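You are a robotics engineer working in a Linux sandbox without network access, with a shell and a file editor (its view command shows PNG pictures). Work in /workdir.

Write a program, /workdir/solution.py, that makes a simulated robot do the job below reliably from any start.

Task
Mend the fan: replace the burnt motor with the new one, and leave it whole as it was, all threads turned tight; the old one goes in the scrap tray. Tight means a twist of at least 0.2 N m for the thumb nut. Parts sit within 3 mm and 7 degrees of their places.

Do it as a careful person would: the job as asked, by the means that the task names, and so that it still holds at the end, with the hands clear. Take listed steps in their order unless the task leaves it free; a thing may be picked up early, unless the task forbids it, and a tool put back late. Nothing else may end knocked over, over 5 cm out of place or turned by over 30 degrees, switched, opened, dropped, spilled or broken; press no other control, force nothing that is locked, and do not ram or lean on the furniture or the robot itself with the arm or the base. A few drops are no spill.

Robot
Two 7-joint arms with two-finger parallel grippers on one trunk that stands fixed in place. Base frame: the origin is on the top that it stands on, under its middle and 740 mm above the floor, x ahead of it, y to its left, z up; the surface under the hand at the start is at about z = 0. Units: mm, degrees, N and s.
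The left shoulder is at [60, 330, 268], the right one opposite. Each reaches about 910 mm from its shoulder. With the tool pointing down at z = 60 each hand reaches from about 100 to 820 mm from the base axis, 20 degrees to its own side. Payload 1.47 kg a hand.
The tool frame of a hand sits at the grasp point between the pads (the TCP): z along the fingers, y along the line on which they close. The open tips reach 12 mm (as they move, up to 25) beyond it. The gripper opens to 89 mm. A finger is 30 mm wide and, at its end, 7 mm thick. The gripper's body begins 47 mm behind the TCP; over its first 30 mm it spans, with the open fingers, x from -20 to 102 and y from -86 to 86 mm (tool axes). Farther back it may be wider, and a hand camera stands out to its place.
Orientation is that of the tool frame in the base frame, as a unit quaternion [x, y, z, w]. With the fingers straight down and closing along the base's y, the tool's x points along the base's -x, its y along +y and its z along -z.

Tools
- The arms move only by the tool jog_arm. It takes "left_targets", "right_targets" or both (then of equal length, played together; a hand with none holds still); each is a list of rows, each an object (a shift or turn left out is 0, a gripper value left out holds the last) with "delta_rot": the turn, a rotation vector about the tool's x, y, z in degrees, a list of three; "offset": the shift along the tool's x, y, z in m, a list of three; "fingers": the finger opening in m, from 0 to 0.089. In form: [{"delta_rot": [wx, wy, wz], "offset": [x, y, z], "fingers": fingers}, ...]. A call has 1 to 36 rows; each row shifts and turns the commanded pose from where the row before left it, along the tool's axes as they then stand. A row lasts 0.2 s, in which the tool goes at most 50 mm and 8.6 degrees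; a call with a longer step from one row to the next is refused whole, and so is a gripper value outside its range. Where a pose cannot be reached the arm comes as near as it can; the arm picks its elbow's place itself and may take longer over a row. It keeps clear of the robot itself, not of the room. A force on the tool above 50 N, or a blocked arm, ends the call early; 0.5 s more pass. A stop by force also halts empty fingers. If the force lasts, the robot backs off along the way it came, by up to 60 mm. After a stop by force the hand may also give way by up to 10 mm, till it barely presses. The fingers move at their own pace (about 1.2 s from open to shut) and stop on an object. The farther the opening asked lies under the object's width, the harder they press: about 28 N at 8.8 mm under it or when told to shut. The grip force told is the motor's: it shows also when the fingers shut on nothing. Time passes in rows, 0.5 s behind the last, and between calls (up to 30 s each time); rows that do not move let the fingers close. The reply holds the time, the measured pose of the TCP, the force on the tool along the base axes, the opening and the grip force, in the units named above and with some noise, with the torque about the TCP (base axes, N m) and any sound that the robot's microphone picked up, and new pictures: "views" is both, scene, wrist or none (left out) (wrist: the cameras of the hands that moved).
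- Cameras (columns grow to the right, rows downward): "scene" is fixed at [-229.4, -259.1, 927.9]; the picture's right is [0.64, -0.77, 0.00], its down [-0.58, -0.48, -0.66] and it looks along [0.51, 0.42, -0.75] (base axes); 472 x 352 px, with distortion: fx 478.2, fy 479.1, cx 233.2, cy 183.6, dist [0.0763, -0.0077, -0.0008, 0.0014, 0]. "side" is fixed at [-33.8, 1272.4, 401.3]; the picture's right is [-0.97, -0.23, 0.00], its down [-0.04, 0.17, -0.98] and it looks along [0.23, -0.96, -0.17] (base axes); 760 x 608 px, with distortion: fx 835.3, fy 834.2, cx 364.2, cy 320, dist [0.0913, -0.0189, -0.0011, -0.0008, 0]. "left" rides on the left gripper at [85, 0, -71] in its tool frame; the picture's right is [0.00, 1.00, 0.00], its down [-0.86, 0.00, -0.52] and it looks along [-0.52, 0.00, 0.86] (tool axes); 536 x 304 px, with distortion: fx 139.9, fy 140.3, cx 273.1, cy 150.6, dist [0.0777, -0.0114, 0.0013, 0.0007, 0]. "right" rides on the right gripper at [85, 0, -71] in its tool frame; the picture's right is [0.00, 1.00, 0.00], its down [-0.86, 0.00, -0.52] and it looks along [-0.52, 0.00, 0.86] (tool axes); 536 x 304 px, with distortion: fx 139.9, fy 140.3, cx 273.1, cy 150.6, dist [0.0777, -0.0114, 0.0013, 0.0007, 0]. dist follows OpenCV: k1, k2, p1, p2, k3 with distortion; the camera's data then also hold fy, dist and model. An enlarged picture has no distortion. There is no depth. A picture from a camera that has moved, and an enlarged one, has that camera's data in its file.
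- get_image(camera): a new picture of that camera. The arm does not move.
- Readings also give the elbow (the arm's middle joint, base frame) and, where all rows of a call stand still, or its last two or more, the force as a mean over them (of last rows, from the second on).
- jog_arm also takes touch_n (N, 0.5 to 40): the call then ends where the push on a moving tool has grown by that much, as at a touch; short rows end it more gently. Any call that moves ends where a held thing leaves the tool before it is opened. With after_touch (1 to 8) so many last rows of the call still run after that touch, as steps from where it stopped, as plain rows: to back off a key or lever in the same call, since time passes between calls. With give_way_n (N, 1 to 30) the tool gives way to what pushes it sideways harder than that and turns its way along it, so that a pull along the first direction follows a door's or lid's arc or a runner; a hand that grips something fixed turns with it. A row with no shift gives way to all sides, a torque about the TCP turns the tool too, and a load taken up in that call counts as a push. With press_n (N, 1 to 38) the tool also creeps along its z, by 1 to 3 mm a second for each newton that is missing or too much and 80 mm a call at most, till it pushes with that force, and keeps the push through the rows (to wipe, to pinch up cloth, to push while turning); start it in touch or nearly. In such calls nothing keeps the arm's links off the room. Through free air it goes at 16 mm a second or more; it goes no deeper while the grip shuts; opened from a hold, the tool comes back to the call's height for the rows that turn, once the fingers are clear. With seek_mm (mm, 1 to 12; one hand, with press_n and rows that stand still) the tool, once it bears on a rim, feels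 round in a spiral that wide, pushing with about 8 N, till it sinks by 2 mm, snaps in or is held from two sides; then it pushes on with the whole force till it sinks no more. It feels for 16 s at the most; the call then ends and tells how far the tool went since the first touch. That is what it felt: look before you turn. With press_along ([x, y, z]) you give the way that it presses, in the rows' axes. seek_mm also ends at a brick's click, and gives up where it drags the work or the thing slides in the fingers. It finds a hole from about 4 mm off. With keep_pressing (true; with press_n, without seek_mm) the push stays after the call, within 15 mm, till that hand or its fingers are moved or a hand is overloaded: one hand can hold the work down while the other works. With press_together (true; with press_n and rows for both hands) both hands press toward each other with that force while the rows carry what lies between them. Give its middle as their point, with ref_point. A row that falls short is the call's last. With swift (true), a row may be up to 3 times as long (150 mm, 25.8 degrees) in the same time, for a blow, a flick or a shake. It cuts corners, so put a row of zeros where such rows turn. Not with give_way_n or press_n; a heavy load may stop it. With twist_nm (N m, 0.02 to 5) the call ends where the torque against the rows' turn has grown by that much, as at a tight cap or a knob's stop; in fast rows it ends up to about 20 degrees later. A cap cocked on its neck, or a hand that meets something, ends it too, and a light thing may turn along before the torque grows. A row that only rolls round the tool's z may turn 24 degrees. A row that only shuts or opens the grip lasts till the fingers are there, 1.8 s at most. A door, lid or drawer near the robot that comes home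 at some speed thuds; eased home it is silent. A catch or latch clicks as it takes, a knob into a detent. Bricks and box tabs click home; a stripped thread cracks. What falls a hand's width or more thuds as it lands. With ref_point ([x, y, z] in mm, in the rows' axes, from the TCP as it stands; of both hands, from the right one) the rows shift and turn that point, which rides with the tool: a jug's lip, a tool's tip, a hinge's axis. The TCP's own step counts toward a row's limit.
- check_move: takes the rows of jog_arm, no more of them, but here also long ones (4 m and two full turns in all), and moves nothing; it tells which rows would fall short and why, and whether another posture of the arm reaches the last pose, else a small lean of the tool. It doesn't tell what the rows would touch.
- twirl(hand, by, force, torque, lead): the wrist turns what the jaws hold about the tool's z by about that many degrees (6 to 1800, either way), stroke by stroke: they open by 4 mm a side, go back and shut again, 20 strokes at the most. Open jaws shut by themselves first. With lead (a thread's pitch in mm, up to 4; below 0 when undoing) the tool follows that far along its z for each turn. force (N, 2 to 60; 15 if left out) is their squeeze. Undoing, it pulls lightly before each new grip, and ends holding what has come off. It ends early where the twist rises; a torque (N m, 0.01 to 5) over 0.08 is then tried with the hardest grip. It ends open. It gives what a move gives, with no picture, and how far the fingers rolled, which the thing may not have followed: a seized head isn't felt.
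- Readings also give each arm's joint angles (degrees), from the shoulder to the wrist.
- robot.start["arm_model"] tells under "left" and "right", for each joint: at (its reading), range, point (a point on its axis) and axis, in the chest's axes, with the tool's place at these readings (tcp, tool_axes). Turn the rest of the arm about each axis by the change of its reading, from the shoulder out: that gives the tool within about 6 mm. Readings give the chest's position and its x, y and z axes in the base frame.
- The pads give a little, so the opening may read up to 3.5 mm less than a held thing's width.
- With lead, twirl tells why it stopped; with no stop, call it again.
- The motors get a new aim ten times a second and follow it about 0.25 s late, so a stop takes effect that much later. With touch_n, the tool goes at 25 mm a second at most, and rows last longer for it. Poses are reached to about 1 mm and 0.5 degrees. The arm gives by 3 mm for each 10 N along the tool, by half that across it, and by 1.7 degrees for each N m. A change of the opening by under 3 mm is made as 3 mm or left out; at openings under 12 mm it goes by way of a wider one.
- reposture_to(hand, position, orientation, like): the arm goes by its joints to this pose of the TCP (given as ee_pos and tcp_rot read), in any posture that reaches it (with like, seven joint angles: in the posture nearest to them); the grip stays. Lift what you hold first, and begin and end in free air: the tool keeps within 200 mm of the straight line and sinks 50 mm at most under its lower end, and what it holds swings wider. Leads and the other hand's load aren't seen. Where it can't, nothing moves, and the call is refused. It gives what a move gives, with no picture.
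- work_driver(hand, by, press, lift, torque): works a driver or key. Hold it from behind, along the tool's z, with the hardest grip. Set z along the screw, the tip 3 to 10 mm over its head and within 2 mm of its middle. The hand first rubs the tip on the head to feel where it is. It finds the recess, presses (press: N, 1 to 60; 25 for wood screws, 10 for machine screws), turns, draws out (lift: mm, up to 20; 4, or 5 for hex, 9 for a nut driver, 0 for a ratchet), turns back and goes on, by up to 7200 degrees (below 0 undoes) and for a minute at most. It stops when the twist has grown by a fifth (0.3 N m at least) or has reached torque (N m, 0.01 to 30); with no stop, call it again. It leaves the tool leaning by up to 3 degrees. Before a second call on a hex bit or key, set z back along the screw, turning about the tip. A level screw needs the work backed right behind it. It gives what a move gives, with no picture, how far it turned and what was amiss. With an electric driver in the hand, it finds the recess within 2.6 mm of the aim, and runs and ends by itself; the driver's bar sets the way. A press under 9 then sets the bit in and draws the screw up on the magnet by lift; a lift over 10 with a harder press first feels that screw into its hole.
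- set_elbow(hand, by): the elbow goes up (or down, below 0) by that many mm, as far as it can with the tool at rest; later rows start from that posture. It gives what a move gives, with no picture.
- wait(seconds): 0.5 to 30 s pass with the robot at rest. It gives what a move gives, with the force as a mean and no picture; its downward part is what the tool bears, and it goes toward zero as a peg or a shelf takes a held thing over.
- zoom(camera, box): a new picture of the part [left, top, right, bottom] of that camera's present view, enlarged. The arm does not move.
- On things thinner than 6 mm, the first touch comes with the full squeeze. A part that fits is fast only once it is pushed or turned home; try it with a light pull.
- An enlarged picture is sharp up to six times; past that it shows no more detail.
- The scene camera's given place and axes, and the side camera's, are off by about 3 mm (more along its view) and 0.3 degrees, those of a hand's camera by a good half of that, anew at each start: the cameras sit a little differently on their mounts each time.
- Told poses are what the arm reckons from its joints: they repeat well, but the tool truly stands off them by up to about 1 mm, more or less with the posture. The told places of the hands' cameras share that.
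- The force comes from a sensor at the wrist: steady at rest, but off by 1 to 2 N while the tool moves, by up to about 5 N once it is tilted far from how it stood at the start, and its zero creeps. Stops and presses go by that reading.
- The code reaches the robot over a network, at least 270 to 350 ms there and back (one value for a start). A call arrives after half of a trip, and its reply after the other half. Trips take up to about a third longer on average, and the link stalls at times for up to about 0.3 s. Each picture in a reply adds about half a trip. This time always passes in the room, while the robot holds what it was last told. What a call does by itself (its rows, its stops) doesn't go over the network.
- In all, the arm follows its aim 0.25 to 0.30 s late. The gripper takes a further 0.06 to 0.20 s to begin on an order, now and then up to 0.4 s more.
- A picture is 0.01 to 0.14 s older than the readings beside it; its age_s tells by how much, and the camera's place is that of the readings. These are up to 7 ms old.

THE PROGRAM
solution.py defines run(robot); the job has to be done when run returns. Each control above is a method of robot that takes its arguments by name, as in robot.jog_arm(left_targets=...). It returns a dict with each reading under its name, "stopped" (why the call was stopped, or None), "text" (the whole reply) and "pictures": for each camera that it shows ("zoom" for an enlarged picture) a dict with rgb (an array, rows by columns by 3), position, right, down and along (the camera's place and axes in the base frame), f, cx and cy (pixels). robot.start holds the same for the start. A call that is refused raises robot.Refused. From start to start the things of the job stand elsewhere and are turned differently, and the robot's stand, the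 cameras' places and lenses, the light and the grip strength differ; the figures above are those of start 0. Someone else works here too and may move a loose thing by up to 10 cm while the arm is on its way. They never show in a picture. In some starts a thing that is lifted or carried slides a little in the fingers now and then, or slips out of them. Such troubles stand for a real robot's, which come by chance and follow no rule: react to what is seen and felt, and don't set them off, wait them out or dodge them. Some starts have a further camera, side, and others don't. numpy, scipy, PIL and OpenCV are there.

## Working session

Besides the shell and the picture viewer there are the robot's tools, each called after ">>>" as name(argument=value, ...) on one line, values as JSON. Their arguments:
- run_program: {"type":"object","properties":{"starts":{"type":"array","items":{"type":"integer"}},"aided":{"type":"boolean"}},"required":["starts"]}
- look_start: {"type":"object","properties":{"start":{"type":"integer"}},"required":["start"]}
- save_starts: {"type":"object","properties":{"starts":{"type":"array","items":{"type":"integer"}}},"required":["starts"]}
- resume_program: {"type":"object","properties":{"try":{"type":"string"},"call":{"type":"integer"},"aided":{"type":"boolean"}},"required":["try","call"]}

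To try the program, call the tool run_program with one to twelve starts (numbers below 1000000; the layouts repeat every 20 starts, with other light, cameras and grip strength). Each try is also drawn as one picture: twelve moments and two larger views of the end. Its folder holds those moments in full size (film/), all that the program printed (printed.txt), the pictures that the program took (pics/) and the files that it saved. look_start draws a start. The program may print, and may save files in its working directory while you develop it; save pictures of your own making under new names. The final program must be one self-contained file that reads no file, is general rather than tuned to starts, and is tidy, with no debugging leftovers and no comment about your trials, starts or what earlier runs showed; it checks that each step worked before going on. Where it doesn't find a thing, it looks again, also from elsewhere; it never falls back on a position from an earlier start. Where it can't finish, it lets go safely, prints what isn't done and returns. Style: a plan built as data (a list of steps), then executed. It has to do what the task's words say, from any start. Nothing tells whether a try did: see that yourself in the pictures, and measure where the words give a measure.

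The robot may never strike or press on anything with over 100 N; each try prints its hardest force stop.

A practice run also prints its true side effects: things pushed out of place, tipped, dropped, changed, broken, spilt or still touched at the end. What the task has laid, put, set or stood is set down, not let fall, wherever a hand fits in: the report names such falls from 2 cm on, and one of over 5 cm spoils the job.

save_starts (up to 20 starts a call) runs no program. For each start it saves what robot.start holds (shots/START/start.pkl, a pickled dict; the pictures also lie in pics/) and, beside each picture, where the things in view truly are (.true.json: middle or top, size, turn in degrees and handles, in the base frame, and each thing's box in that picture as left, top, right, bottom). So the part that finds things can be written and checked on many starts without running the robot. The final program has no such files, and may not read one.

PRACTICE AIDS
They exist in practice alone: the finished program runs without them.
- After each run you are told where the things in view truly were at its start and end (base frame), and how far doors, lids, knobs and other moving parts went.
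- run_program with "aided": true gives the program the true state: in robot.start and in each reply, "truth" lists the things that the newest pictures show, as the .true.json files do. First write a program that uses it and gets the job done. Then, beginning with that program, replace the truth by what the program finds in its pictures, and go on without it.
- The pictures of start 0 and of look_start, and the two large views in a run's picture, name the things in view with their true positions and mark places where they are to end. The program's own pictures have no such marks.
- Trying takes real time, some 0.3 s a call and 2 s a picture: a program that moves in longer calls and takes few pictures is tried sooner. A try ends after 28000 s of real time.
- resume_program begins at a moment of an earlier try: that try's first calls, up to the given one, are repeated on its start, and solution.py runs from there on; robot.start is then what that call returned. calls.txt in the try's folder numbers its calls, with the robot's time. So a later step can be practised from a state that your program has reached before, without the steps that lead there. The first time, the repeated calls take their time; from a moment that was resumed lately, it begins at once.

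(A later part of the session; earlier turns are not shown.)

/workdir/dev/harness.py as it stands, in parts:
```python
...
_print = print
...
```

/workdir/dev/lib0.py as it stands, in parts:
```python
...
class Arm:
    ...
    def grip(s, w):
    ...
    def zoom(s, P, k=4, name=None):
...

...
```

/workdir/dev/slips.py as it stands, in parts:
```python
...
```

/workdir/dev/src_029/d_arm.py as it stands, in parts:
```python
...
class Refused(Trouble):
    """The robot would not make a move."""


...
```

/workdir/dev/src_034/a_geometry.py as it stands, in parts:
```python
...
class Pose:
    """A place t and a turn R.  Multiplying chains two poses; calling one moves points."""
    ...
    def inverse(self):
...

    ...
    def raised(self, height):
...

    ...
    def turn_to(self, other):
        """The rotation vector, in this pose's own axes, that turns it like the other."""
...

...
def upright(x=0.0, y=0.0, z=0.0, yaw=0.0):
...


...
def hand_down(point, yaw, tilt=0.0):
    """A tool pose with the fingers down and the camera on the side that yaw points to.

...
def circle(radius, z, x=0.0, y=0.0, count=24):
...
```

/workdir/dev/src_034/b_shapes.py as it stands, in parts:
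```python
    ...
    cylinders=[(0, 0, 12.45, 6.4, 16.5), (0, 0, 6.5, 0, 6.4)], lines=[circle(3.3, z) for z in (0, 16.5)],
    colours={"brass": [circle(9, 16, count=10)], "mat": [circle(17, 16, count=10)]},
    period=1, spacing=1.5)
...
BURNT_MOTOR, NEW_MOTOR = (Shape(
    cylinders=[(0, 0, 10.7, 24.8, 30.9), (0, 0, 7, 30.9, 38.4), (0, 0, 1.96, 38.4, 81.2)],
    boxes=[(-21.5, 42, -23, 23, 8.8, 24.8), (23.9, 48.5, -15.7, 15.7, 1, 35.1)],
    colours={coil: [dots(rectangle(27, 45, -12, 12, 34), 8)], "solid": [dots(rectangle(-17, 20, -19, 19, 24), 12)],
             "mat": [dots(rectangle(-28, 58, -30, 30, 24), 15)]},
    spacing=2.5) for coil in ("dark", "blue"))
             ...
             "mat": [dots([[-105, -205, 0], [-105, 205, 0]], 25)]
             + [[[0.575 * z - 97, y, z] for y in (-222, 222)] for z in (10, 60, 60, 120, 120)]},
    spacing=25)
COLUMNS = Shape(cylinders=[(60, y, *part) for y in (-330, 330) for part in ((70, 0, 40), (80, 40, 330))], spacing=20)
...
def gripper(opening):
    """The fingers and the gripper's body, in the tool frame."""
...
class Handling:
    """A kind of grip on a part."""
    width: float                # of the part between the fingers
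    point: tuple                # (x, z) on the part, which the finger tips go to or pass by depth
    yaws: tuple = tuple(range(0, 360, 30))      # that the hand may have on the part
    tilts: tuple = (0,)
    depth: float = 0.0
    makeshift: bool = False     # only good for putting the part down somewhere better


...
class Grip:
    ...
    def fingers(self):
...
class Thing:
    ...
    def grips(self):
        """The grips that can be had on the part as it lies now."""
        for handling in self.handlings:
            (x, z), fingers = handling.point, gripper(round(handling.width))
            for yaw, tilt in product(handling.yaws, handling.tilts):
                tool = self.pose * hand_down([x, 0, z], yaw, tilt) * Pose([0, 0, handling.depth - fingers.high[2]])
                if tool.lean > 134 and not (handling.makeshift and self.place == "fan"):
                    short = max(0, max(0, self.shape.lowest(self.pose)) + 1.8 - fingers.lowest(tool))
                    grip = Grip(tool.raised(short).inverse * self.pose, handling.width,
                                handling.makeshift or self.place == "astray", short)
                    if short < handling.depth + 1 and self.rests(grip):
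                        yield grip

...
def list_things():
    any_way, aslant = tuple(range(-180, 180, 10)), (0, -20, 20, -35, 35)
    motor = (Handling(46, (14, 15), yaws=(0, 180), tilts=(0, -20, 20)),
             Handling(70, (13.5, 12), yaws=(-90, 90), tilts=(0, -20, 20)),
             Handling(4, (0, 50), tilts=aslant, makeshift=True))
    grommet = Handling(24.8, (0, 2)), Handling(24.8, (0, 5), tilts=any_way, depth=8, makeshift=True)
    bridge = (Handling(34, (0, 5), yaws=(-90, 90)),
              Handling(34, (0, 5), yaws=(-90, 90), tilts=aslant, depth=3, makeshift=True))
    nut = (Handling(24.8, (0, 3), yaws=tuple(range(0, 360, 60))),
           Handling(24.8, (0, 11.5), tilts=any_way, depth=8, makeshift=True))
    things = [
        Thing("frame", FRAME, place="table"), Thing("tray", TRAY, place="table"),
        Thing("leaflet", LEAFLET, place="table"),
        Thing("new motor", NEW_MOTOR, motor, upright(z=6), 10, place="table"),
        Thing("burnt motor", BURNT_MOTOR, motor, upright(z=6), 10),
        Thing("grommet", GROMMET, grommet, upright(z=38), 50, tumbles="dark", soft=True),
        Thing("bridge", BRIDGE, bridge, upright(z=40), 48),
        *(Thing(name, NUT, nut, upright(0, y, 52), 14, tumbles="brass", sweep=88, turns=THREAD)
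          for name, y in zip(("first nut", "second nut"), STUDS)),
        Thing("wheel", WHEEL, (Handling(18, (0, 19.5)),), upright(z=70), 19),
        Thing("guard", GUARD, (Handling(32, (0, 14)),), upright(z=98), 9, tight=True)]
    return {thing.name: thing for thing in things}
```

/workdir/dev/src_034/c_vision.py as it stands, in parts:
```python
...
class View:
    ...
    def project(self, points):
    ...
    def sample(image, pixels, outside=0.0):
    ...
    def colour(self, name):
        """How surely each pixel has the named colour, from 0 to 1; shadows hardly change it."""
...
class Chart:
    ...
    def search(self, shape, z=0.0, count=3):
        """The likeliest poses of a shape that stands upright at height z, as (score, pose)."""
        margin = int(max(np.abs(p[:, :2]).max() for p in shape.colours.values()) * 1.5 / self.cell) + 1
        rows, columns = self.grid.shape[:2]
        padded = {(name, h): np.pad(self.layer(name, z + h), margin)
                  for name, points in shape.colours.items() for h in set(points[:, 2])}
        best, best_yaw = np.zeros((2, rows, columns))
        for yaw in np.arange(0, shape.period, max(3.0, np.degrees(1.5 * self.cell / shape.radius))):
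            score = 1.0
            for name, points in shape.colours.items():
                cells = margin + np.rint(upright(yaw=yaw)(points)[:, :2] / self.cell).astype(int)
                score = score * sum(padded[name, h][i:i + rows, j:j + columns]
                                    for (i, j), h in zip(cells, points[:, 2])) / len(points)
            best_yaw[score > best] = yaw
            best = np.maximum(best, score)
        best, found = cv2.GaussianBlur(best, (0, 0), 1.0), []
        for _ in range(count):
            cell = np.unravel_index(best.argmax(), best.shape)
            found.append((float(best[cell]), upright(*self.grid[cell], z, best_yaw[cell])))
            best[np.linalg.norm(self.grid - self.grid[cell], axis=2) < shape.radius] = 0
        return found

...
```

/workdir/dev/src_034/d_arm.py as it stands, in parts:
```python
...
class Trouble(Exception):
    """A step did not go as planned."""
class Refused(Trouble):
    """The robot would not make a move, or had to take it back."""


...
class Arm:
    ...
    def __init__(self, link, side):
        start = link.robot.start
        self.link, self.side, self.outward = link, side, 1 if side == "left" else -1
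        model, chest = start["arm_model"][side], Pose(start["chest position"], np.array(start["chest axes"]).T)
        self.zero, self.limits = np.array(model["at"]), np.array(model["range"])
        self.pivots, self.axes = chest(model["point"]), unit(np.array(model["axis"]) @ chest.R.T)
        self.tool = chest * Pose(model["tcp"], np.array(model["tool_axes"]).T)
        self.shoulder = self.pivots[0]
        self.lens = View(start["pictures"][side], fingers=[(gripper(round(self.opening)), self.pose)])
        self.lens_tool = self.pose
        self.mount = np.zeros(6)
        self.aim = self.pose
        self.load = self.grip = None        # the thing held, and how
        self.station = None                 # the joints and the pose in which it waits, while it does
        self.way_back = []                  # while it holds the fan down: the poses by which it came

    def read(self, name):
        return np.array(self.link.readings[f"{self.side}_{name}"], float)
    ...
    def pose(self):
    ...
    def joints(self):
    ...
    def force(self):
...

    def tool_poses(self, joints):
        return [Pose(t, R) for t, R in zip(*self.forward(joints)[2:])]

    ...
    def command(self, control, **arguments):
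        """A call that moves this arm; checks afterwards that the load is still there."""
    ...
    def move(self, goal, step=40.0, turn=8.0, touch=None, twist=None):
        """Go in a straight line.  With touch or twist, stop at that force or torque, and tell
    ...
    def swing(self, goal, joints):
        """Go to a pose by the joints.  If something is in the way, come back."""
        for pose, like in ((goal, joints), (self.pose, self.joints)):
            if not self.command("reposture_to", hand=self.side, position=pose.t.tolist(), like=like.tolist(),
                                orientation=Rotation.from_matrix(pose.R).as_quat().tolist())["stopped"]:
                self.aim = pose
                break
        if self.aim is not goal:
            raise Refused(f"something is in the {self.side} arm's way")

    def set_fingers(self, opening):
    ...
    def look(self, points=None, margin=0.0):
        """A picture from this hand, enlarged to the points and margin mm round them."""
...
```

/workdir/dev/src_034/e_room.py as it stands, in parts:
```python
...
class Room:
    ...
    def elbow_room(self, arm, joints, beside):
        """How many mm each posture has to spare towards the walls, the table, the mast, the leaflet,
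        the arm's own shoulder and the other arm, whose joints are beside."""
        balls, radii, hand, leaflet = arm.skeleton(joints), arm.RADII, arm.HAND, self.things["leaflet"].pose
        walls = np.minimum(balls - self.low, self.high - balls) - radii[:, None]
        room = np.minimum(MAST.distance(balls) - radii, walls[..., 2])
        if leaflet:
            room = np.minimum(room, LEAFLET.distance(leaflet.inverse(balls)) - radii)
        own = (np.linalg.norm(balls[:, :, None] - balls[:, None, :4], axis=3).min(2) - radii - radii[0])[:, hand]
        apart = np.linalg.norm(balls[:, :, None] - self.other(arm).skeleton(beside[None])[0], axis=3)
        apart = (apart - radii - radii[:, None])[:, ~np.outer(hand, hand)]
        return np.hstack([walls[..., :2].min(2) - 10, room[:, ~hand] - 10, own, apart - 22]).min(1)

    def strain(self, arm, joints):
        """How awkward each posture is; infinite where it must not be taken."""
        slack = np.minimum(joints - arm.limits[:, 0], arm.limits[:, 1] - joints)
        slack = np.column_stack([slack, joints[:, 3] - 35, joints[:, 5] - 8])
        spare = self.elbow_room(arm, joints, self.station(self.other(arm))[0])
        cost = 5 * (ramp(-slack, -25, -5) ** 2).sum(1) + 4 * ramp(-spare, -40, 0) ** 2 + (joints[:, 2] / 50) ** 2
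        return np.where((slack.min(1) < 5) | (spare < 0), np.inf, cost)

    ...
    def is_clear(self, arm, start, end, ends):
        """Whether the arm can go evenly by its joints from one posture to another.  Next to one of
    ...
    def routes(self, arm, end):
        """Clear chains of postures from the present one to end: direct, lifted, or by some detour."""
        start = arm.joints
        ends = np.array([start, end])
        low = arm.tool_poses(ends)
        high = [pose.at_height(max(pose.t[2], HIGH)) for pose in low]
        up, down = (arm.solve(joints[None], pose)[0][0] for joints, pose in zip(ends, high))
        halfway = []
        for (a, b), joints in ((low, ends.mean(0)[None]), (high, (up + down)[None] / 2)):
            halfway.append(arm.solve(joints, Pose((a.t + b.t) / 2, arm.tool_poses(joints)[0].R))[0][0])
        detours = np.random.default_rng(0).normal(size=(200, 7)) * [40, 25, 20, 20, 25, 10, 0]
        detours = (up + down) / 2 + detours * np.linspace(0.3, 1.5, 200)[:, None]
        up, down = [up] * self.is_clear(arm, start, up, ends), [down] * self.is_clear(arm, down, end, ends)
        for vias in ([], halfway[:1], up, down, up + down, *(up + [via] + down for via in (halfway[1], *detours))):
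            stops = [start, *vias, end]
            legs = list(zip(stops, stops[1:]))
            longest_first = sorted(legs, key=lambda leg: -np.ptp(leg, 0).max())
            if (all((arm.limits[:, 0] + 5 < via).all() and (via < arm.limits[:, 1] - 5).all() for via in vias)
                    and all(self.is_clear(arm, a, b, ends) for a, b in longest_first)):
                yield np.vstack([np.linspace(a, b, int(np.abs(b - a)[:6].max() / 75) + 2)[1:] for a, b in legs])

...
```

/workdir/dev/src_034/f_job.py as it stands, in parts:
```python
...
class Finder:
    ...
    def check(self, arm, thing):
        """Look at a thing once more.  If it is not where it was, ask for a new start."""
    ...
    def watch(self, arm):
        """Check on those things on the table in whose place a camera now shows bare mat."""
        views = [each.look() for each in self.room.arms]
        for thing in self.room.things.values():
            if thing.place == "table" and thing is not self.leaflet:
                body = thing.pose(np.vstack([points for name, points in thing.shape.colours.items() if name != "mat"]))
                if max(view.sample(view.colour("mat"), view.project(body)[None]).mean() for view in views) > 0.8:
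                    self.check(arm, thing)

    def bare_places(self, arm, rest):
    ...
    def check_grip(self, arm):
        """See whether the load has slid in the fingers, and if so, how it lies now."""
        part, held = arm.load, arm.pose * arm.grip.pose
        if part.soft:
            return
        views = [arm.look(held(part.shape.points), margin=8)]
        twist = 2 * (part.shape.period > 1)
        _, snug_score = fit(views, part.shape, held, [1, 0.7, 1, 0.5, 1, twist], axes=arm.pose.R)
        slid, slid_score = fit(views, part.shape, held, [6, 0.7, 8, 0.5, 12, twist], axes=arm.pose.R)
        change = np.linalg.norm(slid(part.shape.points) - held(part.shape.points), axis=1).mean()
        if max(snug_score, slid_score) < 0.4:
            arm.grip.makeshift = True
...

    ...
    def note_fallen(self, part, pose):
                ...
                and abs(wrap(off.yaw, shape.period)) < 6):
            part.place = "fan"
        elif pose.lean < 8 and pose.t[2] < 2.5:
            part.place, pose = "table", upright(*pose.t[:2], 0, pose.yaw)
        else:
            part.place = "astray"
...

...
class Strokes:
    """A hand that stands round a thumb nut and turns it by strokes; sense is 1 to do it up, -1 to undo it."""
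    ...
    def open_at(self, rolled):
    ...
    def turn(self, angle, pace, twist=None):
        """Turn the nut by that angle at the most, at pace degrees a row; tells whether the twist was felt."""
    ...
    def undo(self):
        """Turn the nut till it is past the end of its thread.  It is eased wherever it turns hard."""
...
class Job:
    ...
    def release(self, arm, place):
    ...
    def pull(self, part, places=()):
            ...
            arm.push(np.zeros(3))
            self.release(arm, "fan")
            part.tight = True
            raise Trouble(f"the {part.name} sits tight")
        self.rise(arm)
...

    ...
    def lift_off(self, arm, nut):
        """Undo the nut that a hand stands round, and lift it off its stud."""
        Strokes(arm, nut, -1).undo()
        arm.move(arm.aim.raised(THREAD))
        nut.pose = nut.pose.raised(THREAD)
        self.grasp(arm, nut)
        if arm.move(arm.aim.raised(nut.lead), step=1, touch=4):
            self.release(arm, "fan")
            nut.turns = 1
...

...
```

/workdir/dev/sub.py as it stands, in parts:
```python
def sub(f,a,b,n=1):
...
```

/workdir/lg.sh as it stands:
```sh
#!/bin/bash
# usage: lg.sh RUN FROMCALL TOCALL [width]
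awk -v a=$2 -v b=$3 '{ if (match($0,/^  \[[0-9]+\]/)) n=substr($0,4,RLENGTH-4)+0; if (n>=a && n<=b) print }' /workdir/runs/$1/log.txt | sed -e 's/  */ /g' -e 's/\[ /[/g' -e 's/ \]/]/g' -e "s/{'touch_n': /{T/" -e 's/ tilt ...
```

```bash
cd /workdir && cat dev/exp.sh dev/xlib.py dev/x6.py; grep -n "still on its thread" runs/034_start11/log.txt | head -12; ./lg.sh 034_start11 845 880 150 | sed -e 's/ j=\[[^]]*\]//' -e 's/ l0\.[0-9]//' | cut -c1-130; sed -n '195,202p' runs/034_start2/calls.txt
```

```text
#!/bin/bash
# usage: exp.sh FILE  -> solution.py = sources + arm model + FILE
cd /workdir
cat src/[a-f]_*.py > solution.py
python - >> solution.py <<'PY'
import pickle
s=pickle.load(open('/workdir/shots/0/start.pkl','rb'))
import json,numpy as np
print("false = False; _MODEL =", json.dumps(s['arm_model'],default=lambda a:np.asarray(a).tolist()))
print("_LENS =", json.dumps({k:{n:np.asarray(v).tolist() for n,v in s['pictures'][k].items() if n!='rgb'} for k in ('left','right')}))
print("_TOOLS =", json.dumps({k:[np.asarray(s[k+'_ee_pos']).tolist(),np.asarray(s[k+'_tcp_rot']).tolist()] for k in ('left','right')}))
print('''
def resumed_job(robot):
    r = robot.wait(seconds=0.5)
    robot.start.update({k: v for k, v in r.items() if k != "pictures"}); robot.start["arm_model"] = _MODEL
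    robot.start["pictures"] = {k: robot.get_image(camera=k)["pictures"][k] for k in ("left", "right")}
    return Job(robot)
''')
PY
cat dev/harness.py $1 >> solution.py
python -c "compile(open('solution.py').read(),'s','exec')"
def helpers(robot, job, a, names):
    def truth(tag=""):
        r = robot.zoom(camera=a.side, box=[150, 20, 400, 280])
        _print("   ", tag, [(t["name"][:9], t["centre"], t["yaw"], t["tilt"], t["foot_top_z"][0]) for t in r["truth"] if t["name"] in names])
        return {t["name"]: t for t in r["truth"]}
    def show(tag, r): _print(tag, a.pose.t, "F", a.force, "Tz", round(a.read("ft_torque")[2], 3), "w", a.opening, "j7", a.joints[6].round(), (r["stopped"] or "")[:90], [l[:150] for l in r["text"].split("\n") if "heard" in l or "rolled" in l or "went" in l or "sank" in l])
    def turn(angle, step, **k):
        n = int(round(abs(angle) / step)); d = angle / n
        return a.jog([{"delta_rot": [0, 0, d], "offset": [0, 0, d / 360 / 1000]}] * n + [{}, {}], **k)
    return truth, show, turn
import re
def run(robot):
    job = Job(robot); _S["job"] = job; L, R = job.arms; room = job.room
    for a in job.arms: a.move(a.aim.at_height(HIGH))
    job.finder.survey([job.things[k] for k in ("leaflet", "frame")])
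    room.rest(L)
    def stage(yaw):
        for dy in (0, 30, -30, 60, -60, 90, -90):
            with suppress(Trouble):
                return room.go(R, hand_down([330, 200, 380], yaw + dy))
    def probe(a, d, bearing, yaw, tilt, opening, cy, z=30):
        xy = np.array([60, cy]) + d * np.array([np.cos(np.radians(bearing)), np.sin(np.radians(bearing))])
        goal = hand_down([*xy, z], bearing + yaw, tilt); out = xy + 90 * unit(xy - [60, cy])
        rows, at = [], a.aim
        for p in (hand_down([*out, 200], bearing + yaw, tilt), hand_down([*out, z], bearing + yaw, tilt), goal):
            rows.append({"offset": (at.inverse(p.t) / 1000).tolist(), "delta_rot": at.turn_to(p).tolist(), "fingers": opening / 1000}); at = p
        t = robot.check_move(**{a.side + "_targets": rows})["text"]
        m = re.findall(r"row (\d): (.*?); short by ([\d.]+) mm", t)
        return "   ok   " if "fall short" not in t else " ".join(f"{r}{'B' if 'body' in w else 'A' if 'other arm' in w else 'S' if 'itself' in w else '?'}{float(s):.0f}" for r, w, s in m).center(8) or t[:100]
    for bearing in (-60, -20, 29):
        for yaw, tilt in ((-90, 0), (90, 0), (0, 0), (0, -20), (0, -35), (180, 20), (180, 35), (-90, 20), (90, -20)):
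            stage(bearing + yaw)
            for opening in (58, 16):
                R.set_fingers(opening)
                _print(f"open {opening} bearing {bearing} yaw {yaw} tilt {tilt}:".ljust(40), "|".join(probe(R, d, bearing, yaw, tilt, opening, 330) for d in (70, 110, 140, 170)))
241:!! Beginning a step again: the first nut is still on its thread
375:!! Beginning a step again: the first nut is still on its thread
515:!! Beginning a step again: the first nut is still on its thread
649:!! Beginning a step again: the first nut is still on its thread
763:!! Beginning a step again: the first nut is still on its thread
881:!! Beginning a step again: the first nut is still on its thread
1027:!! Beginning a step again: the second nut is still on its thread
1161:!! Beginning a step again: the second nut is still on its thread
1295:!! Beginning a step again: the second nut is still on its thread
1423:!! Beginning a step again: the second nut is still on its thread
1557:!! Beginning a step again: the second nut is still on its thread
1691:!! Beginning a step again: the second nut is still on its thread
 [845] t=1632 l jog_2 [0.0368] p=[179.6 2.2 78.8] y-75 F=[1. -0.4 0.2] T=-0.01 w=36.8 g=0.1 
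 [846] t=1634 l jog_4 p=[179.7 2.1 78.7] y2 F=[0.9 -1. 0.2] T=0.01 w=36.8 g=0.1 
 [847] t=1635 l jog_1 p=[179.5 2.7 85.2] y2 F=[0.8 -0.9 0.] T=0.00 w=36.8 g=0.1 
 [848] t=1637 l jog_2 [0.0] p=[179.4 3.8 84.7] y2 F=[0.8 2.2 0.9] T=-0.01 w=24.4 g=28.1 
 [849] t=1638 l jog_15 {T4} p=[179.4 2.9 85.1] y2 F=[0.7 1.7 0.1] T=-0.01 w=24.4 g=27.8 @3 TOUCH 
 [850] t=1640 l jog_2 [0.0368] p=[179.5 2.4 85.3] y2 F=[1. -0.5 0.] T=-0.01 w=36.3 g=0.0 
!! Beginning a step again: the first nut is still on its thread
 [851] t=1643 l jog_12 {T12} p=[179.6 2.8 130.2] y2 F=[0.7 -0.6 -0.2] T=0.00 w=36.3 g=0.0 
 [852] t=1645 l jog_4 p=[179.7 4.1 204.9] y2 F=[1. -0.6 0.] T=0.00 w=36.3 g=0.1 
 grip first nut cost 24.1 left makeshift False short 0.0 tool [178.8 3.8 79.9] y-23.3 l180.0
 [853] t=1648 l repo p=[180.1 14.5 261.3] y-88 l5.9 F=[0.8 -0.4 0.] T=-0.01 w=36.3 g=0.2 
 [854] t=1650 l repo p=[178.8 3.2 205.2] y-178 F=[0.9 -0.6 0.2] T=0.00 w=36.3 g=0.0 
 fit confirm #856 frame s=0.92 like=0.93 [174.4 57.8 -0.] y3.7 d=[-2.1 0. 0.] [-0. 0. 1.2] ERR [-1.6 0.8 -0.] -0.3
 [857] t=1653 l jog_3 p=[178.8 4.3 106.4] y-177 F=[0.7 -0.5 0.1] T=0.00 w=36.3 g=0.0 
 [858] t=1655 l jog_7 {T6} p=[178.2 4.5 80.1] y-177 F=[1. -0.6 0.] T=0.01 w=36.3 g=0.0 
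 [859] t=1656 l jog_1 p=[178.3 4.4 80.3] y-177 F=[1.1 -0.7 -0.1] T=0.01 w=36.3 g=0.2 
 [860] t=1658 l jog_5 p=[178.3 4. 80.6] y95 F=[0.7 -0.6 -0.1] T=0.00 w=36.3 g=0.1 
 [861] t=1659 l jog_1 p=[178.1 4.1 83.4] y96 F=[0.7 -0.6 -0.1] T=0.00 w=36.3 g=0.0 
 [862] t=1661 l jog_2 [0.0] p=[178. 3.9 83.4] y96 F=[0.9 -0.6 0.1] T=0.00 w=24.4 g=28.5 
 [863] t=1662 l jog_3 p=[178. 3.9 83.4] y96 F=[0.6 3.5 8.4] T=0.00 w=24.4 g=27.3 
 [864] t=1668 l jog_21 p=[178.3 3.4 83.2] y136 F=[1.6 1.2 8.3] T=0.00 w=23.9 g=28.1 
 [865] t=1670 l jog_2 [0.0368] p=[178.4 3.6 83.2] y136 F=[0.8 -0.5 0.1] T=0.00 w=36.8 g=0.1 
 [866] t=1671 l jog_2 p=[178. 3.6 80.] y96 F=[0.9 -0.4 -0.1] T=0.00 w=36.8 g=0.0 
 [867] t=1673 l jog_2 [0.0] p=[178. 3.7 79.9] y96 F=[0.9 -0.4 0.] T=0.00 w=24.4 g=28.0 
 [868] t=1678 l jog_23 {'twist_nm': 0.15} p=[178.3 3.3 80.3] y-88 F=[3. -2.9 0.3] T=0.00 w=24.4 g=28.1 
 [869] t=1680 l jog_2 [0.0368] p=[178.3 4. 79.6] y-88 F=[0.8 -0.4 0.] T=0.00 w=37.3 g=0.0 
 [870] t=1683 l jog_9 p=[178.1 3.9 79.6] y95 F=[0.8 -0.7 -0.2] T=0.00 w=37.3 g=0.1 
 [871] t=1685 l jog_2 [0.0] p=[178.3 4.4 79.8] y96 F=[1.1 -0.2 0.] T=0.01 w=24.4 g=28.1 
 [872] t=1690 l jog_23 {'twist_nm': 0.15} p=[178.4 3.4 80.3] y-88 F=[2. -4.3 -0.2] T=0.00 w=24.4 g=27.8 
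 [873] t=1692 l jog_2 [0.0368] p=[177.8 3.8 80.2] y-88 F=[1.2 -0.5 -0.2] T=0.00 w=37.3 g=0.1 
 [874] t=1695 l jog_9 p=[178.1 4. 79.8] y95 F=[0.8 -0.2 0.] T=0.00 w=37.3 g=0.1 
 [875] t=1696 l jog_2 [0.0] p=[177.9 4.2 79.7] y96 F=[1.1 -0.2 0.] T=0.00 w=23.9 g=28.4 
 [876] t=1702 l jog_23 {'twist_nm': 0.15} p=[178.4 3.6 80.1] y-88 F=[1.3 -1.2 0.5] T=-0.01 w=23.9 g=27.9 
 [877] t=1704 l jog_2 [0.0368] p=[178.4 3.6 80.] y-88 F=[1. -0.5 0.] T=-0.01 w=36.8 g=0.1 
 [878] t=1706 l jog_5 p=[177.7 3.6 80.] y-176 F=[1.1 -0.3 0.1] T=0.01 w=36.8 g=0.1 
 [879] t=1707 l jog_1 p=[177.9 3.6 85.6] y-176 F=[0.9 -0.6 0.1] T=0.00 w=36.8 g=0.2 
 [880] t=1708 l jog_2 [0.0] p=[178.1 3.7 86.5] y-176 F=[1. -0.7 0.1] T=0.00 w=24.8 g=27.8 
195 449.8 s jog_arm
196 451.1 s jog_arm
197 452.2 s jog_arm
198 453.4 s jog_arm
199 455.4 s jog_arm
200 456.9 s jog_arm
201 458.6 s jog_arm
202 462.1 s jog_arm
```

```bash
cd /workdir && cat > dev/x7.py <<'E'
def run(robot):
    job = resumed_job(robot); _S["job"] = job; L, a = job.arms
    def show(tag): _print(tag, a.pose.t, "F", a.force, "Tz", round(a.twist, 3), "w", a.opening)
    def truth(tag):
        r = robot.zoom(camera=a.side, box=[150, 20, 400, 280])
        _print("   ", tag, [(t["name"][:9], t["centre"], t["yaw"], t["tilt"], t["foot_top_z"][0]) for t in r["truth"] if t["name"] in ("thumb nut", "fan frame")])
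    truth("start")
    base = a.aim
    a.move(base.raised(6)); a.set_fingers(0); show("grip")
    for k in range(1, 9):
        a.move(a.aim.raised(0.5), step=0.5); show(f"pull {k*0.5}")
        if a.force[2] < -9: break
    truth("after pull")
    a.move(base.raised(6)); a.set_fingers(37); a.move(base)
    for fwd in (20, 60, 150):
        a.move(base * upright(yaw=-80), turn=22); a.set_fingers(0)
        a.move(a.aim * upright(yaw=fwd), turn=6); show(f"fwd {fwd}"); truth("fwd")
        a.set_fingers(37); a.move(base * upright(yaw=88), turn=22); a.set_fingers(0)
        felt = a.move(base * upright(yaw=-88), turn=5, twist=0.12); show(f"back felt {felt} rolled {base.turn_to(a.aim)[2]-88:.0f}"); truth("back")
        a.set_fingers(37); a.move(base, turn=22)
        if not felt: break
    a.move(base.raised(6)); a.set_fingers(0)
    _print("lift felt", a.move(a.aim.raised(14), step=1, touch=4)); truth("end")
E
bash dev/exp.sh dev/x7.py
```

```text
(no output)
```

>>> resume_program(try="034_start2", call=197, aided=true)

```text
start 2: the program ran to its end; ended at 527 s after 44 calls; force stops 0; side effects: ef nut1 is still touched; picture: runs/035_start2/film.png
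truly, at the start (base frame, mm): new motor middle [26.0, 137.0, 41.0], turned 157.0 degrees; motor bridge middle [180.0, 10.0, 46.0], turned -90.0 degrees; fan wheel middle [181.0, 9.0, 86.0], turned -90.0 degrees; thumb nut middle [180.0, 64.0, 60.0], turned -90.0 degrees; fan guard middle [180.0, 10.0, 112.0], turned -90.0 degrees; burnt motor middle [194.0, 10.0, 47.0], turned -90.0 degrees; scrap top [240.0, -350.0, 4.0], turned -90.0 degrees; leaflet middle [394.0, 52.0, 133.0], turned -92.0 degrees; scrap tray middle [240.0, -350.0, 18.0], turned -90.0 degrees; fan frame middle [180.0, 10.0, 53.0], turned -90.0 degrees
truly, at the end (base frame, mm): new motor middle [26.0, 137.0, 41.0], turned 157.0 degrees; grommet middle [180.0, 11.0, 45.0], turned -90.0 degrees; motor bridge middle [180.0, 11.0, 46.0], turned -90.0 degrees; fan wheel middle [154.0, 185.0, 16.0], turned 18.0 degrees; thumb nut middle [180.0, 65.0, 60.0], turned -90.0 degrees; thumb nut middle [180.0, -43.0, 80.0], turned 159.0 degrees; fan guard middle [426.0, -278.0, 14.0], turned -90.0 degrees; burnt motor middle [193.0, 11.0, 47.0], turned -90.0 degrees; scrap top [240.0, -350.0, 4.0], turned -90.0 degrees; fan frame middle [180.0, 11.0, 53.0], turned -90.0 degrees; leaflet middle [394.0, 52.0, 133.0], turned -92.0 degrees; scrap tray middle [240.0, -350.0, 18.0], turned -90.0 degrees
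    start [('thumb nut', [180.0, 65.0, 60.0], -90.0, 0, 52.0), ('thumb nut', [180.0, -43.0, 66.0], 65.0, 0, 58.0), ('fan frame', [180.0, 11.0, 53.0], -90.0, 0, 0.0)]
grip [180.2 -42.7  85.7] F [ 1.2 -0.2  0.1] Tz 0.02 w 24.3
pull 0.5 [180.2 -42.7  85.9] F [ 0.8  0.2 -0.1] Tz -0.01 w 24.3
pull 1.0 [180.3 -42.5  86.3] F [0.9 0.1 0. ] Tz -0.01 w 24.3
pull 1.5 [180.3 -42.7  87.4] F [1. 0. 0.] Tz 0.0 w 24.3
pull 2.0 [180.2 -42.9  88.1] F [ 1.   0.1 -0.5] Tz 0.0 w 24.3
pull 2.5 [180.2 -42.9  88.1] F [ 1.1  0.1 -0.4] Tz 0.0 w 24.3
pull 3.0 [180.4 -42.9  88.9] F [ 1.1  0.  -0.4] Tz 0.0 w 24.3
pull 3.5 [180.4 -42.9  88.8] F [ 0.9 -0.1 -0.5] Tz 0.0 w 24.3
pull 4.0 [180.1 -42.8  89.7] F [ 0.9 -0.1 -0.3] Tz 0.0 w 24.3
    after pull [('thumb nut', [180.0, 65.0, 60.0], -90.0, 0, 52.0), ('thumb nut', [180.0, -43.0, 70.0], 65.0, 0, 62.0), ('fan frame', [180.0, 11.0, 53.0], -90.0, 0, 0.0)]
fwd 20 [180.1 -42.9  79.3] F [ 1.  -0.1  0.3] Tz 0.0 w 23.9
    fwd [('thumb nut', [180.0, 65.0, 60.0], -90.0, 0, 52.0), ('thumb nut', [180.0, -43.0, 66.0], 45.0, 0, 58.0), ('fan frame', [180.0, 11.0, 53.0], -90.0, 0, 0.0)]
back felt True rolled -4 [179.6 -43.1  80.2] F [ 0.6 -0.4  0.2] Tz 0.02 w 23.9
    back [('thumb nut', [180.0, 65.0, 60.0], -90.0, 0, 52.0), ('thumb nut', [180.0, -43.0, 66.0], 43.0, 0, 58.0), ('fan frame', [180.0, 11.0, 53.0], -90.0, 0, 0.0)]
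fwd 60 [179.9 -42.9  79.7] F [0.8 0.  0.2] Tz 0.01 w 24.3
    fwd [('thumb nut', [180.0, 65.0, 60.0], -90.0, 0, 52.0), ('thumb nut', [180.0, -43.0, 66.0], -17.0, 0, 58.0), ('fan frame', [180.0, 11.0, 53.0], -90.0, 0, 0.0)]
back felt False rolled -176 [179.6 -43.2  80. ] F [1.1 0.1 0.2] Tz 0.0 w 24.3
    back [('thumb nut', [180.0, 65.0, 60.0], -90.0, 0, 52.0), ('thumb nut', [180.0, -43.0, 66.0], 159.0, 0, 58.0), ('fan frame', [180.0, 11.0, 53.0], -90.0, 0, 0.0)]
lift felt False
    end [('thumb nut', [180.0, 65.0, 60.0], -90.0, 0, 52.0), ('thumb nut', [180.0, -43.0, 80.0], 159.0, 0, 71.0), ('fan frame', [180.0, 11.0, 53.0], -90.0, 0, 0.0)]
```

```bash
cd /workdir && python dev/slips.py 034 | grep -v "w=1[34]\.[0-9]->2[45]\|^$" | grep -v "jog_5 .*->0.0" | cut -c1-150; ./lg.sh 034_start7 240 250 170 | cut -c1-170; echo; ./lg.sh 034_start7 293 300 170 | cut -c1-170
```

```text
runs/034_start0/log.txt 524
   put_in ['grommet'] [439] jog_34 dt=21 p=181.3 111.6 65.3 from 366.4 -183.8 27.3 w=13.5->23.9 g=28.0 
runs/034_start1/log.txt 66
runs/034_start10/log.txt 516
runs/034_start11/log.txt 1792
runs/034_start13/log.txt 565
   put_in ['new motor'] [375] repo dt=47 p=507.2 -236.1 239.6 from 218.6 353.9 29.5 w=71.2->73.6 g=25.3 
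   put_in ['new motor'] [389] repo dt=66 p=531.1 -209.1 242.3 from 218.6 353.9 29.5 w=73.6->66.4 g=23.4 
   put_in ['new motor'] [391] repo dt=70 p=525.4 -210.3 238.7 from 218.6 353.9 29.5 w=66.4->66.8 g=19.8 
   put_in ['new motor'] [392] repo dt=71 p=533.1 -205.6 245.3 from 218.6 353.9 29.5 w=66.8->33.2 g=20.5 
   put_in ['new motor'] [393] repo dt=72 p=527. -207.7 247.7 from 218.6 353.9 29.5 w=33.2->28.0 g=23.8 
   put_in ['new motor'] [394] repo dt=74 p=524.5 -206.2 376.4 from 218.6 353.9 29.5 w=28.0->8.8 g=26.4 thud
   put_in ['new motor'] [396] repo dt=77 p=532.2 -205. 274.1 from 218.6 353.9 29.5 w=8.8->11.6 g=25.8 
   put_in ['new motor'] [397] repo dt=78 p=518.3 -205.7 372.4 from 218.6 353.9 29.5 w=11.6->7.6 g=26.5 
   put_in ['new motor'] [398] repo dt=80 p=516. -204.9 376.6 from 218.6 353.9 29.5 w=7.6->6.0 g=26.5 
   put_in ['new motor'] [399] repo dt=81 p=436.2 -65.9 384. from 218.6 353.9 29.5 w=6.0->2.8 g=25.7 
runs/034_start17/log.txt 890
   scrap ['burnt motor'] [368] jog_5 dt=6 p=202.6 8.1 63.1 from 202.5 8.3 42.5 w=46.1->32.0 g=27.9 
runs/034_start19/log.txt 268
runs/034_start2/log.txt 973
runs/034_start3/log.txt 845
runs/034_start5/log.txt 810
runs/034_start7/log.txt 839
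   unscrew ['second nut'] [258] repo dt=14 p=296.1 -50.6 205.9 from 180.2 115.6 85.5 w=24.0->0.0 g=22.8 thud
   take_off ['bridge'] [300] repo dt=61 p=478.7 -350.4 360.2 from 180.6 61.6 68.7 w=34.1->0.0 g=17.4 thud
   scrap ['burnt motor'] [349] jog_5 dt=10 p=194.1 61.9 104.4 from 194.6 61.7 44.1 w=46.1->4.1 g=25.6 
runs/034_start9/log.txt 1130
 [240] t=540 r jog_9 p=[180.3 115.3 80.1] y32 l0.3 F=[0.1 -1.1 0.4] T=0.00 w=37.2 g=0.0 j=[69 12 6 130 -2 39 44] 
 [241] t=542 r jog_2 [0.0] p=[179.7 115.1 80.4] y32 l0.2 F=[-0.1 -0.1 0.6] T=-0.01 w=24.5 g=27.9 j=[69 12 6 130 -2 39 44] 
 [242] t=547 r jog_22 {'twist_nm': 0.15} p=[179.9 115.4 80.9] y-152 l0.3 F=[-0.3 -1.9 3.7] T=-0.02 w=24.5 g=27.7 j=[50 13 25 129 -9 40 -127] 
 [243] t=548 r jog_2 [0.0368] p=[179.9 115.4 79.9] y-152 l0.3 F=[0. -0.5 0.5] T=0.01 w=36.5 g=0.2 j=[50 13 25 129 -9 39 -126] 
 [244] t=551 r jog_9 p=[180.2 115.2 80.1] y32 l0.2 F=[0. -0.6 0.2] T=-0.01 w=36.5 g=0.0 j=[70 12 5 130 -1 39 44] 
 [245] t=553 r jog_2 [0.0] p=[179.8 115.2 80.1] y32 l0.3 F=[0.2 -0.4 0.3] T=-0.01 w=24.7 g=28.1 j=[70 11 5 130 -1 39 44] 
 [246] t=558 r jog_22 {'twist_nm': 0.15} p=[179.9 115.3 80.6] y-152 l0.1 F=[0.5 -0.7 0.6] T=-0.01 w=24.7 g=27.7 j=[51 13 24 129 -8 40 -127] 
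 [247] t=560 r jog_2 [0.0368] p=[179.9 115.3 80.5] y-152 l0.1 F=[0.1 -0.5 0.5] T=0.00 w=36.5 g=0.0 j=[51 13 24 129 -8 40 -127] 
 [248] t=563 r jog_9 p=[180.2 115.2 80.3] y32 l0.1 F=[0.1 -0.5 0.1] T=0.00 w=36.5 g=0.0 j=[71 12 4 130 -1 39 44] 
 [249] t=565 r jog_2 [0.0] p=[180.4 115.4 79.6] y32 l0.1 F=[-0.1 -0.1 0.4] T=-0.01 w=24.7 g=28.3 j=[71 12 4 130 -1 39 44] 
 [250] t=570 r jog_22 {'twist_nm': 0.15} p=[179.8 115.1 79.5] y-152 l0.3 F=[0.1 -0.9 0.6] T=0.00 w=24.7 g=27.8 j=[51 12 24 130 -8 39 -128] 

 [294] t=668 l repo {'LIKE': [57, -4, 0, 125, 0, 59, 57]} p=[300.6 -43. 204.9] y0 l0.2 F=[-0.3 -0.1 0.1] T=0.00 w=36.5 g=0.1 j=[50 -3 7 125 0 59 57] 
 look_round [300.5 -42.3 12.] 37 [293, 295]
 found second nut table [299.6 -42.5 0.] y73.4 mid [299.6 -42.5 8.2] cpu 10 TRUE [([300.0, -43.0, 9.0], 0), ([320.0, 46.0, 9.0], 0)]
 [296] t=678 l repo p=[300.4 -42.8 379.7] y0 l0.1 F=[0.2 0.4 -0.1] T=-0.01 w=36.5 g=0.1 j=[49 -6 8 99 1 87 57] 
 [297] t=681 l repo {'LIKE': [75, -3, -62, 94, 0, 89, 53]} p=[510. 230.4 373.8] y40 l3.6 F=[-0.2 0.2 -0.3] T=0.01 w=36.5 g=0.0 j=[62 -2 -50 94 2 89 52] 
 [298] t=683 l repo {'LIKE': [100, 0, -131, 90, 0, 90, 50]} p=[464.6 571.3 392.3] y81 l0.1 F=[-0.3 0.4 -0.3] T=0.01 w=36.5 g=0.1 j=[64 -1 -95 90 0 90 51] 
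 [298] REFUSED reposture_to it found no way there; nothing moved [('position', [484.21, -337.17, 273.92]), ('like', [49.71, -11.07, -51.0, 116.27, -0.1, 74.7, 52.66]), ('
 [298] REFUSED reposture_to it found no way there; nothing moved [('position', [462.05, -351.83, 298.22]), ('like', [48.14, -17.81, -48.81, 116.57, -4.8, 79.14, 55.32]), 
 [299] t=686 r repo p=[519.5 -433.9 391.7] y-63 l0.0 F=[0.3 -0.6 0.] T=-0.01 w=34.1 g=28.1 j=[89 0 -102 90 0 90 50] 
 [300] t=688 r repo {'LIKE': [50, -12, -51, 103, 0, 89, 53]} p=[478.7 -350.4 360.2] y-53 l10.3 F=[0.2 -0.7 0.4] T=-0.02 w=0.0 g=17.4 j=[46 -11 -48 102 1 89 52] stopped (r
```

```bash
cd /workdir && cat dev/sub.py && cat > /tmp/p.py <<'E'
exec(open('/workdir/dev/sub.py').read())
# leaflet faces the robot
sub('b', '''             + [[[0.575 * z - 97, y, z] for y in (-222, 222)] for z in (10, 60, 60, 120, 120)]},
    spacing=25)''', '''             + [[[0.575 * z - 97, y, z] for y in (-222, 222)] for z in (10, 60, 60, 120, 120)]},
    period=180, spacing=25)     # it faces the robot, so only half of all turns need be tried''')
sub('c', '''        for yaw in np.arange(0, shape.period, max(3.0, np.degrees(1.5 * self.cell / shape.radius))):''',
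 '''        for yaw in np.arange(-shape.period / 2, shape.period / 2, max(3.0, np.degrees(1.5 * self.cell / shape.radius))):''')
sub('b', '''colours={"brass": [circle(9, 16, count=10)], "mat"''', '''colours={"solid": [circle(9, 16, count=10)], "mat"''')
# handlings with a full point
sub('b', '''    point: tuple                # (x, z) on the part, which the finger tips go to or pass by depth''',
 '''    point: tuple                # on the part, which the finger tips go to or pass by depth''')
sub('b', '''            (x, z), fingers = handling.point, gripper(round(handling.width))
            for yaw, tilt in product(handling.yaws, handling.tilts):
                tool = self.pose * hand_down([x, 0, z], yaw, tilt) * Pose([0, 0, handling.depth - fingers.high[2]])
''', '''            fingers = gripper(round(handling.width))
            for yaw, tilt in product(handling.yaws, handling.tilts):
                tool = self.pose * hand_down(handling.point, yaw, tilt) * Pose([0, 0, handling.depth - fingers.high[2]])
''')
s=open('/workdir/src/b_shapes.py').read()
a=s.index('    motor = (Handling(46'); b=s.index('    things = [')
s=s[:a]+'''    motor = (Handling(46, (14, 0, 15), yaws=(0, 180), tilts=(0, -20, 20)),
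             Handling(71, (13.5, 0, 16), yaws=(-90, 90), tilts=(-20, 20)),
             Handling(4, (0, 0, 50), tilts=aslant, makeshift=True))
    grommet = Handling(24.8, (0, 0, 2)), Handling(24.8, (0, 0, 5), tilts=any_way, depth=8, makeshift=True)
    bridge = (Handling(34, (0, 0, 5), yaws=(-90, 90)),
              *(Handling(34, (0, y, 5), yaws=(-90, 90), tilts=aslant, depth=3, makeshift=True) for y in (0, -45, 45)))
    nut = (Handling(24.8, (0, 0, 3), yaws=tuple(range(0, 360, 60))),
           Handling(24.8, (0, 0, 11.5), tilts=any_way, depth=8, makeshift=True))
    wheel, guard = ((Handling(width, (0, 0, z)), Handling(width, (0, 0, z + 4), tilts=(-20, 20), makeshift=True))
                    for width, z in ((18, 19.5), (32, 14)))
'''+s[b:]
s=s.replace('(Handling(18, (0, 19.5)),)','wheel').replace('(Handling(32, (0, 14)),)','guard')
open('/workdir/src/b_shapes.py','w').write(s)
# bumps
sub('d', '''        self.way_back = []                  # while it holds the fan down: the poses by which it came
''', '''        self.way_back = []                  # while it holds the fan down: the poses by which it came
        self.bumps = np.empty((0, 7))       # postures in which it has met something unforeseen
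''')
sub('d', '''        """Go to a pose by the joints.  If something is in the way, come back."""
        for pose, like in ((goal, joints), (self.pose, self.joints)):
            if not self.command("reposture_to", hand=self.side, position=pose.t.tolist(), like=like.tolist(),
                                orientation=Rotation.from_matrix(pose.R).as_quat().tolist())["stopped"]:
                self.aim = pose
                break
        if self.aim is not goal:
            raise Refused(f"something is in the {self.side} arm's way")
''', '''        """Go to a pose by the joints.  If something is in the way, remember where and come back."""
        for pose, like in ((goal, joints), (self.pose, self.joints)):
            if not self.command("reposture_to", hand=self.side, position=pose.t.tolist(), like=like.tolist(),
                                orientation=Rotation.from_matrix(pose.R).as_quat().tolist())["stopped"]:
                self.aim = pose
                break
            self.bumps = np.vstack([self.bumps, self.joints])
        if self.aim is not goal:
            raise Trouble(f"something is in the {self.side} arm's way")
''')
sub('d', '''"""The robot would not make a move, or had to take it back."""''', '''"""The robot would not make a move."""''')
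sub('e', '''        the arm's own shoulder and the other arm, whose joints are beside."""''', '''        the arm's own shoulder, the other arm, whose joints are beside, and whatever it has bumped into."""''')
sub('e', '''        return np.hstack([walls[..., :2].min(2) - 10, room[:, ~hand] - 10, own, apart - 22]).min(1)''',
 '''        bumps = 6 * np.abs(joints[:, None] - arm.bumps)[..., :6].max(2)
        return np.hstack([walls[..., :2].min(2) - 10, room[:, ~hand] - 10, own, apart - 22, bumps - 80]).min(1)''')
# vias
sub('e', '''    def strain(self, arm, joints):
        """How awkward each posture is; infinite where it must not be taken."""
        slack = np.minimum(joints - arm.limits[:, 0], arm.limits[:, 1] - joints)
        slack = np.column_stack([slack, joints[:, 3] - 35, joints[:, 5] - 8])
''', '''    def strain(self, arm, joints):
        """How awkward each posture is; infinite where it must not be taken."""
        slack = arm.slack(joints)
''')
sub('d', '''    def tool_poses(self, joints):''', '''    def slack(self, joints):
        """By how many degrees the joints stay off their stops, and the elbow and the wrist off being straight."""
        return np.column_stack([np.minimum(joints - self.limits[:, 0], self.limits[:, 1] - joints),
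                                joints[:, 3] - 35, joints[:, 5] - 8])

    def tool_poses(self, joints):''')
sub('e', '''        up, down = [up] * self.is_clear(arm, start, up, ends), [down] * self.is_clear(arm, down, end, ends)
''', '''        up, down = ([via] * bool(arm.slack(via[None]).min() > 0 and self.is_clear(arm, *leg, ends))
                    for via, leg in ((up, (start, up)), (down, (down, end))))
''')
sub('e', '''            if (all((arm.limits[:, 0] + 5 < via).all() and (via < arm.limits[:, 1] - 5).all() for via in vias)
                    and all(self.is_clear(arm, a, b, ends) for a, b in longest_first)):''',
'''            if (all(arm.slack(via[None]).min() > 0 for via in vias)
                    and all(self.is_clear(arm, a, b, ends) for a, b in longest_first)):''')
# watch
sub('f', '''        """Check on those things on the table in whose place a camera now shows bare mat."""
        views = [each.look() for each in self.room.arms]
        for thing in self.room.things.values():
            if thing.place == "table" and thing is not self.leaflet:
                body = thing.pose(np.vstack([points for name, points in thing.shape.colours.items() if name != "mat"]))
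                if max(view.sample(view.colour("mat"), view.project(body)[None]).mean() for view in views) > 0.8:
                    self.check(arm, thing)
''', '''        """Check on those things round a hand in whose place its camera now shows bare mat."""
        view = arm.look()
        for thing in self.room.things.values():
            if (thing.place == "table" and thing is not self.leaflet
                    and np.linalg.norm((thing.pose.t - arm.pose.t)[:2]) < 110 + thing.shape.radius + arm.load.shape.radius):
                body = thing.pose(np.vstack([points for name, points in thing.shape.colours.items() if name != "mat"]))
                if view.sample(view.colour("mat"), view.project(body)[None]).mean() > 0.8:
                    self.check(arm, thing)
''')
sub('f', '''        if max(snug_score, slid_score) < 0.4:''', '''        if max(snug_score, slid_score) < 0.4 or arm.opening < arm.grip.width - 5:''')
# nut
sub('f', '''        """Undo the nut that a hand stands round, and lift it off its stud."""
        Strokes(arm, nut, -1).undo()
''', '''        """Undo the nut that a hand stands round, and lift it off its stud."""
        if nut.turns < 1:       # one that has only just met its thread jams, unless it is first turned on a little
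            nut.turns, strokes = 0, Strokes(arm, nut, 1)
            strokes.turn(180, 8, twist=0.1)
            strokes.open_at(0)
        Strokes(arm, nut, -1).undo()
''')
sub('f', '''            self.release(arm, "fan")
            nut.turns = 1
''', '''            self.release(arm, "fan")
''')
sub('f', '''            part.place = "fan"
        elif pose.lean < 8''', '''            part.place = "fan"
        elif shape is BURNT_MOTOR and (np.abs(self.room.things["tray"].pose.inverse(pose(shape.points))) < [62, 73, 90]).all():
            part.place = "tray"
        elif pose.lean < 8''')
E
python /tmp/p.py && grep -n "turns" src/f_job.py
```

```text
def sub(f,a,b,n=1):
    f='/workdir/'+(f if '/' in f else __import__('glob').glob('/workdir/src/'+f+'_*.py')[0][9:])
    s=open(f).read(); assert s.count(a)==n,(f,a,s.count(a)); open(f,'w').write(s.replace(a,b))
251:    """A hand that stands round a thumb nut and turns it by strokes; sense is 1 to do it up, -1 to undo it."""
286:        self.nut.turns += self.sense * (self.rolled - before) / 360
290:        """Turn the nut till it is past the end of its thread.  It is eased wherever it turns hard."""
293:            if self.nut.turns < -0.3:
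304:        while not self.turn(180, 8 if self.nut.turns < THREAD - 1 else 4, twist=0.1):
305:            if self.nut.turns > THREAD + 2:
306:                self.nut.turns = THREAD
308:        return self.nut.turns > THREAD - 1
321:        self.nut.turns = THREAD
574:        if nut.turns < 1:       # one that has only just met its thread jams, unless it is first turned on a little
575:            nut.turns, strokes = 0, Strokes(arm, nut, 1)
683:            nut.turns = 0
```

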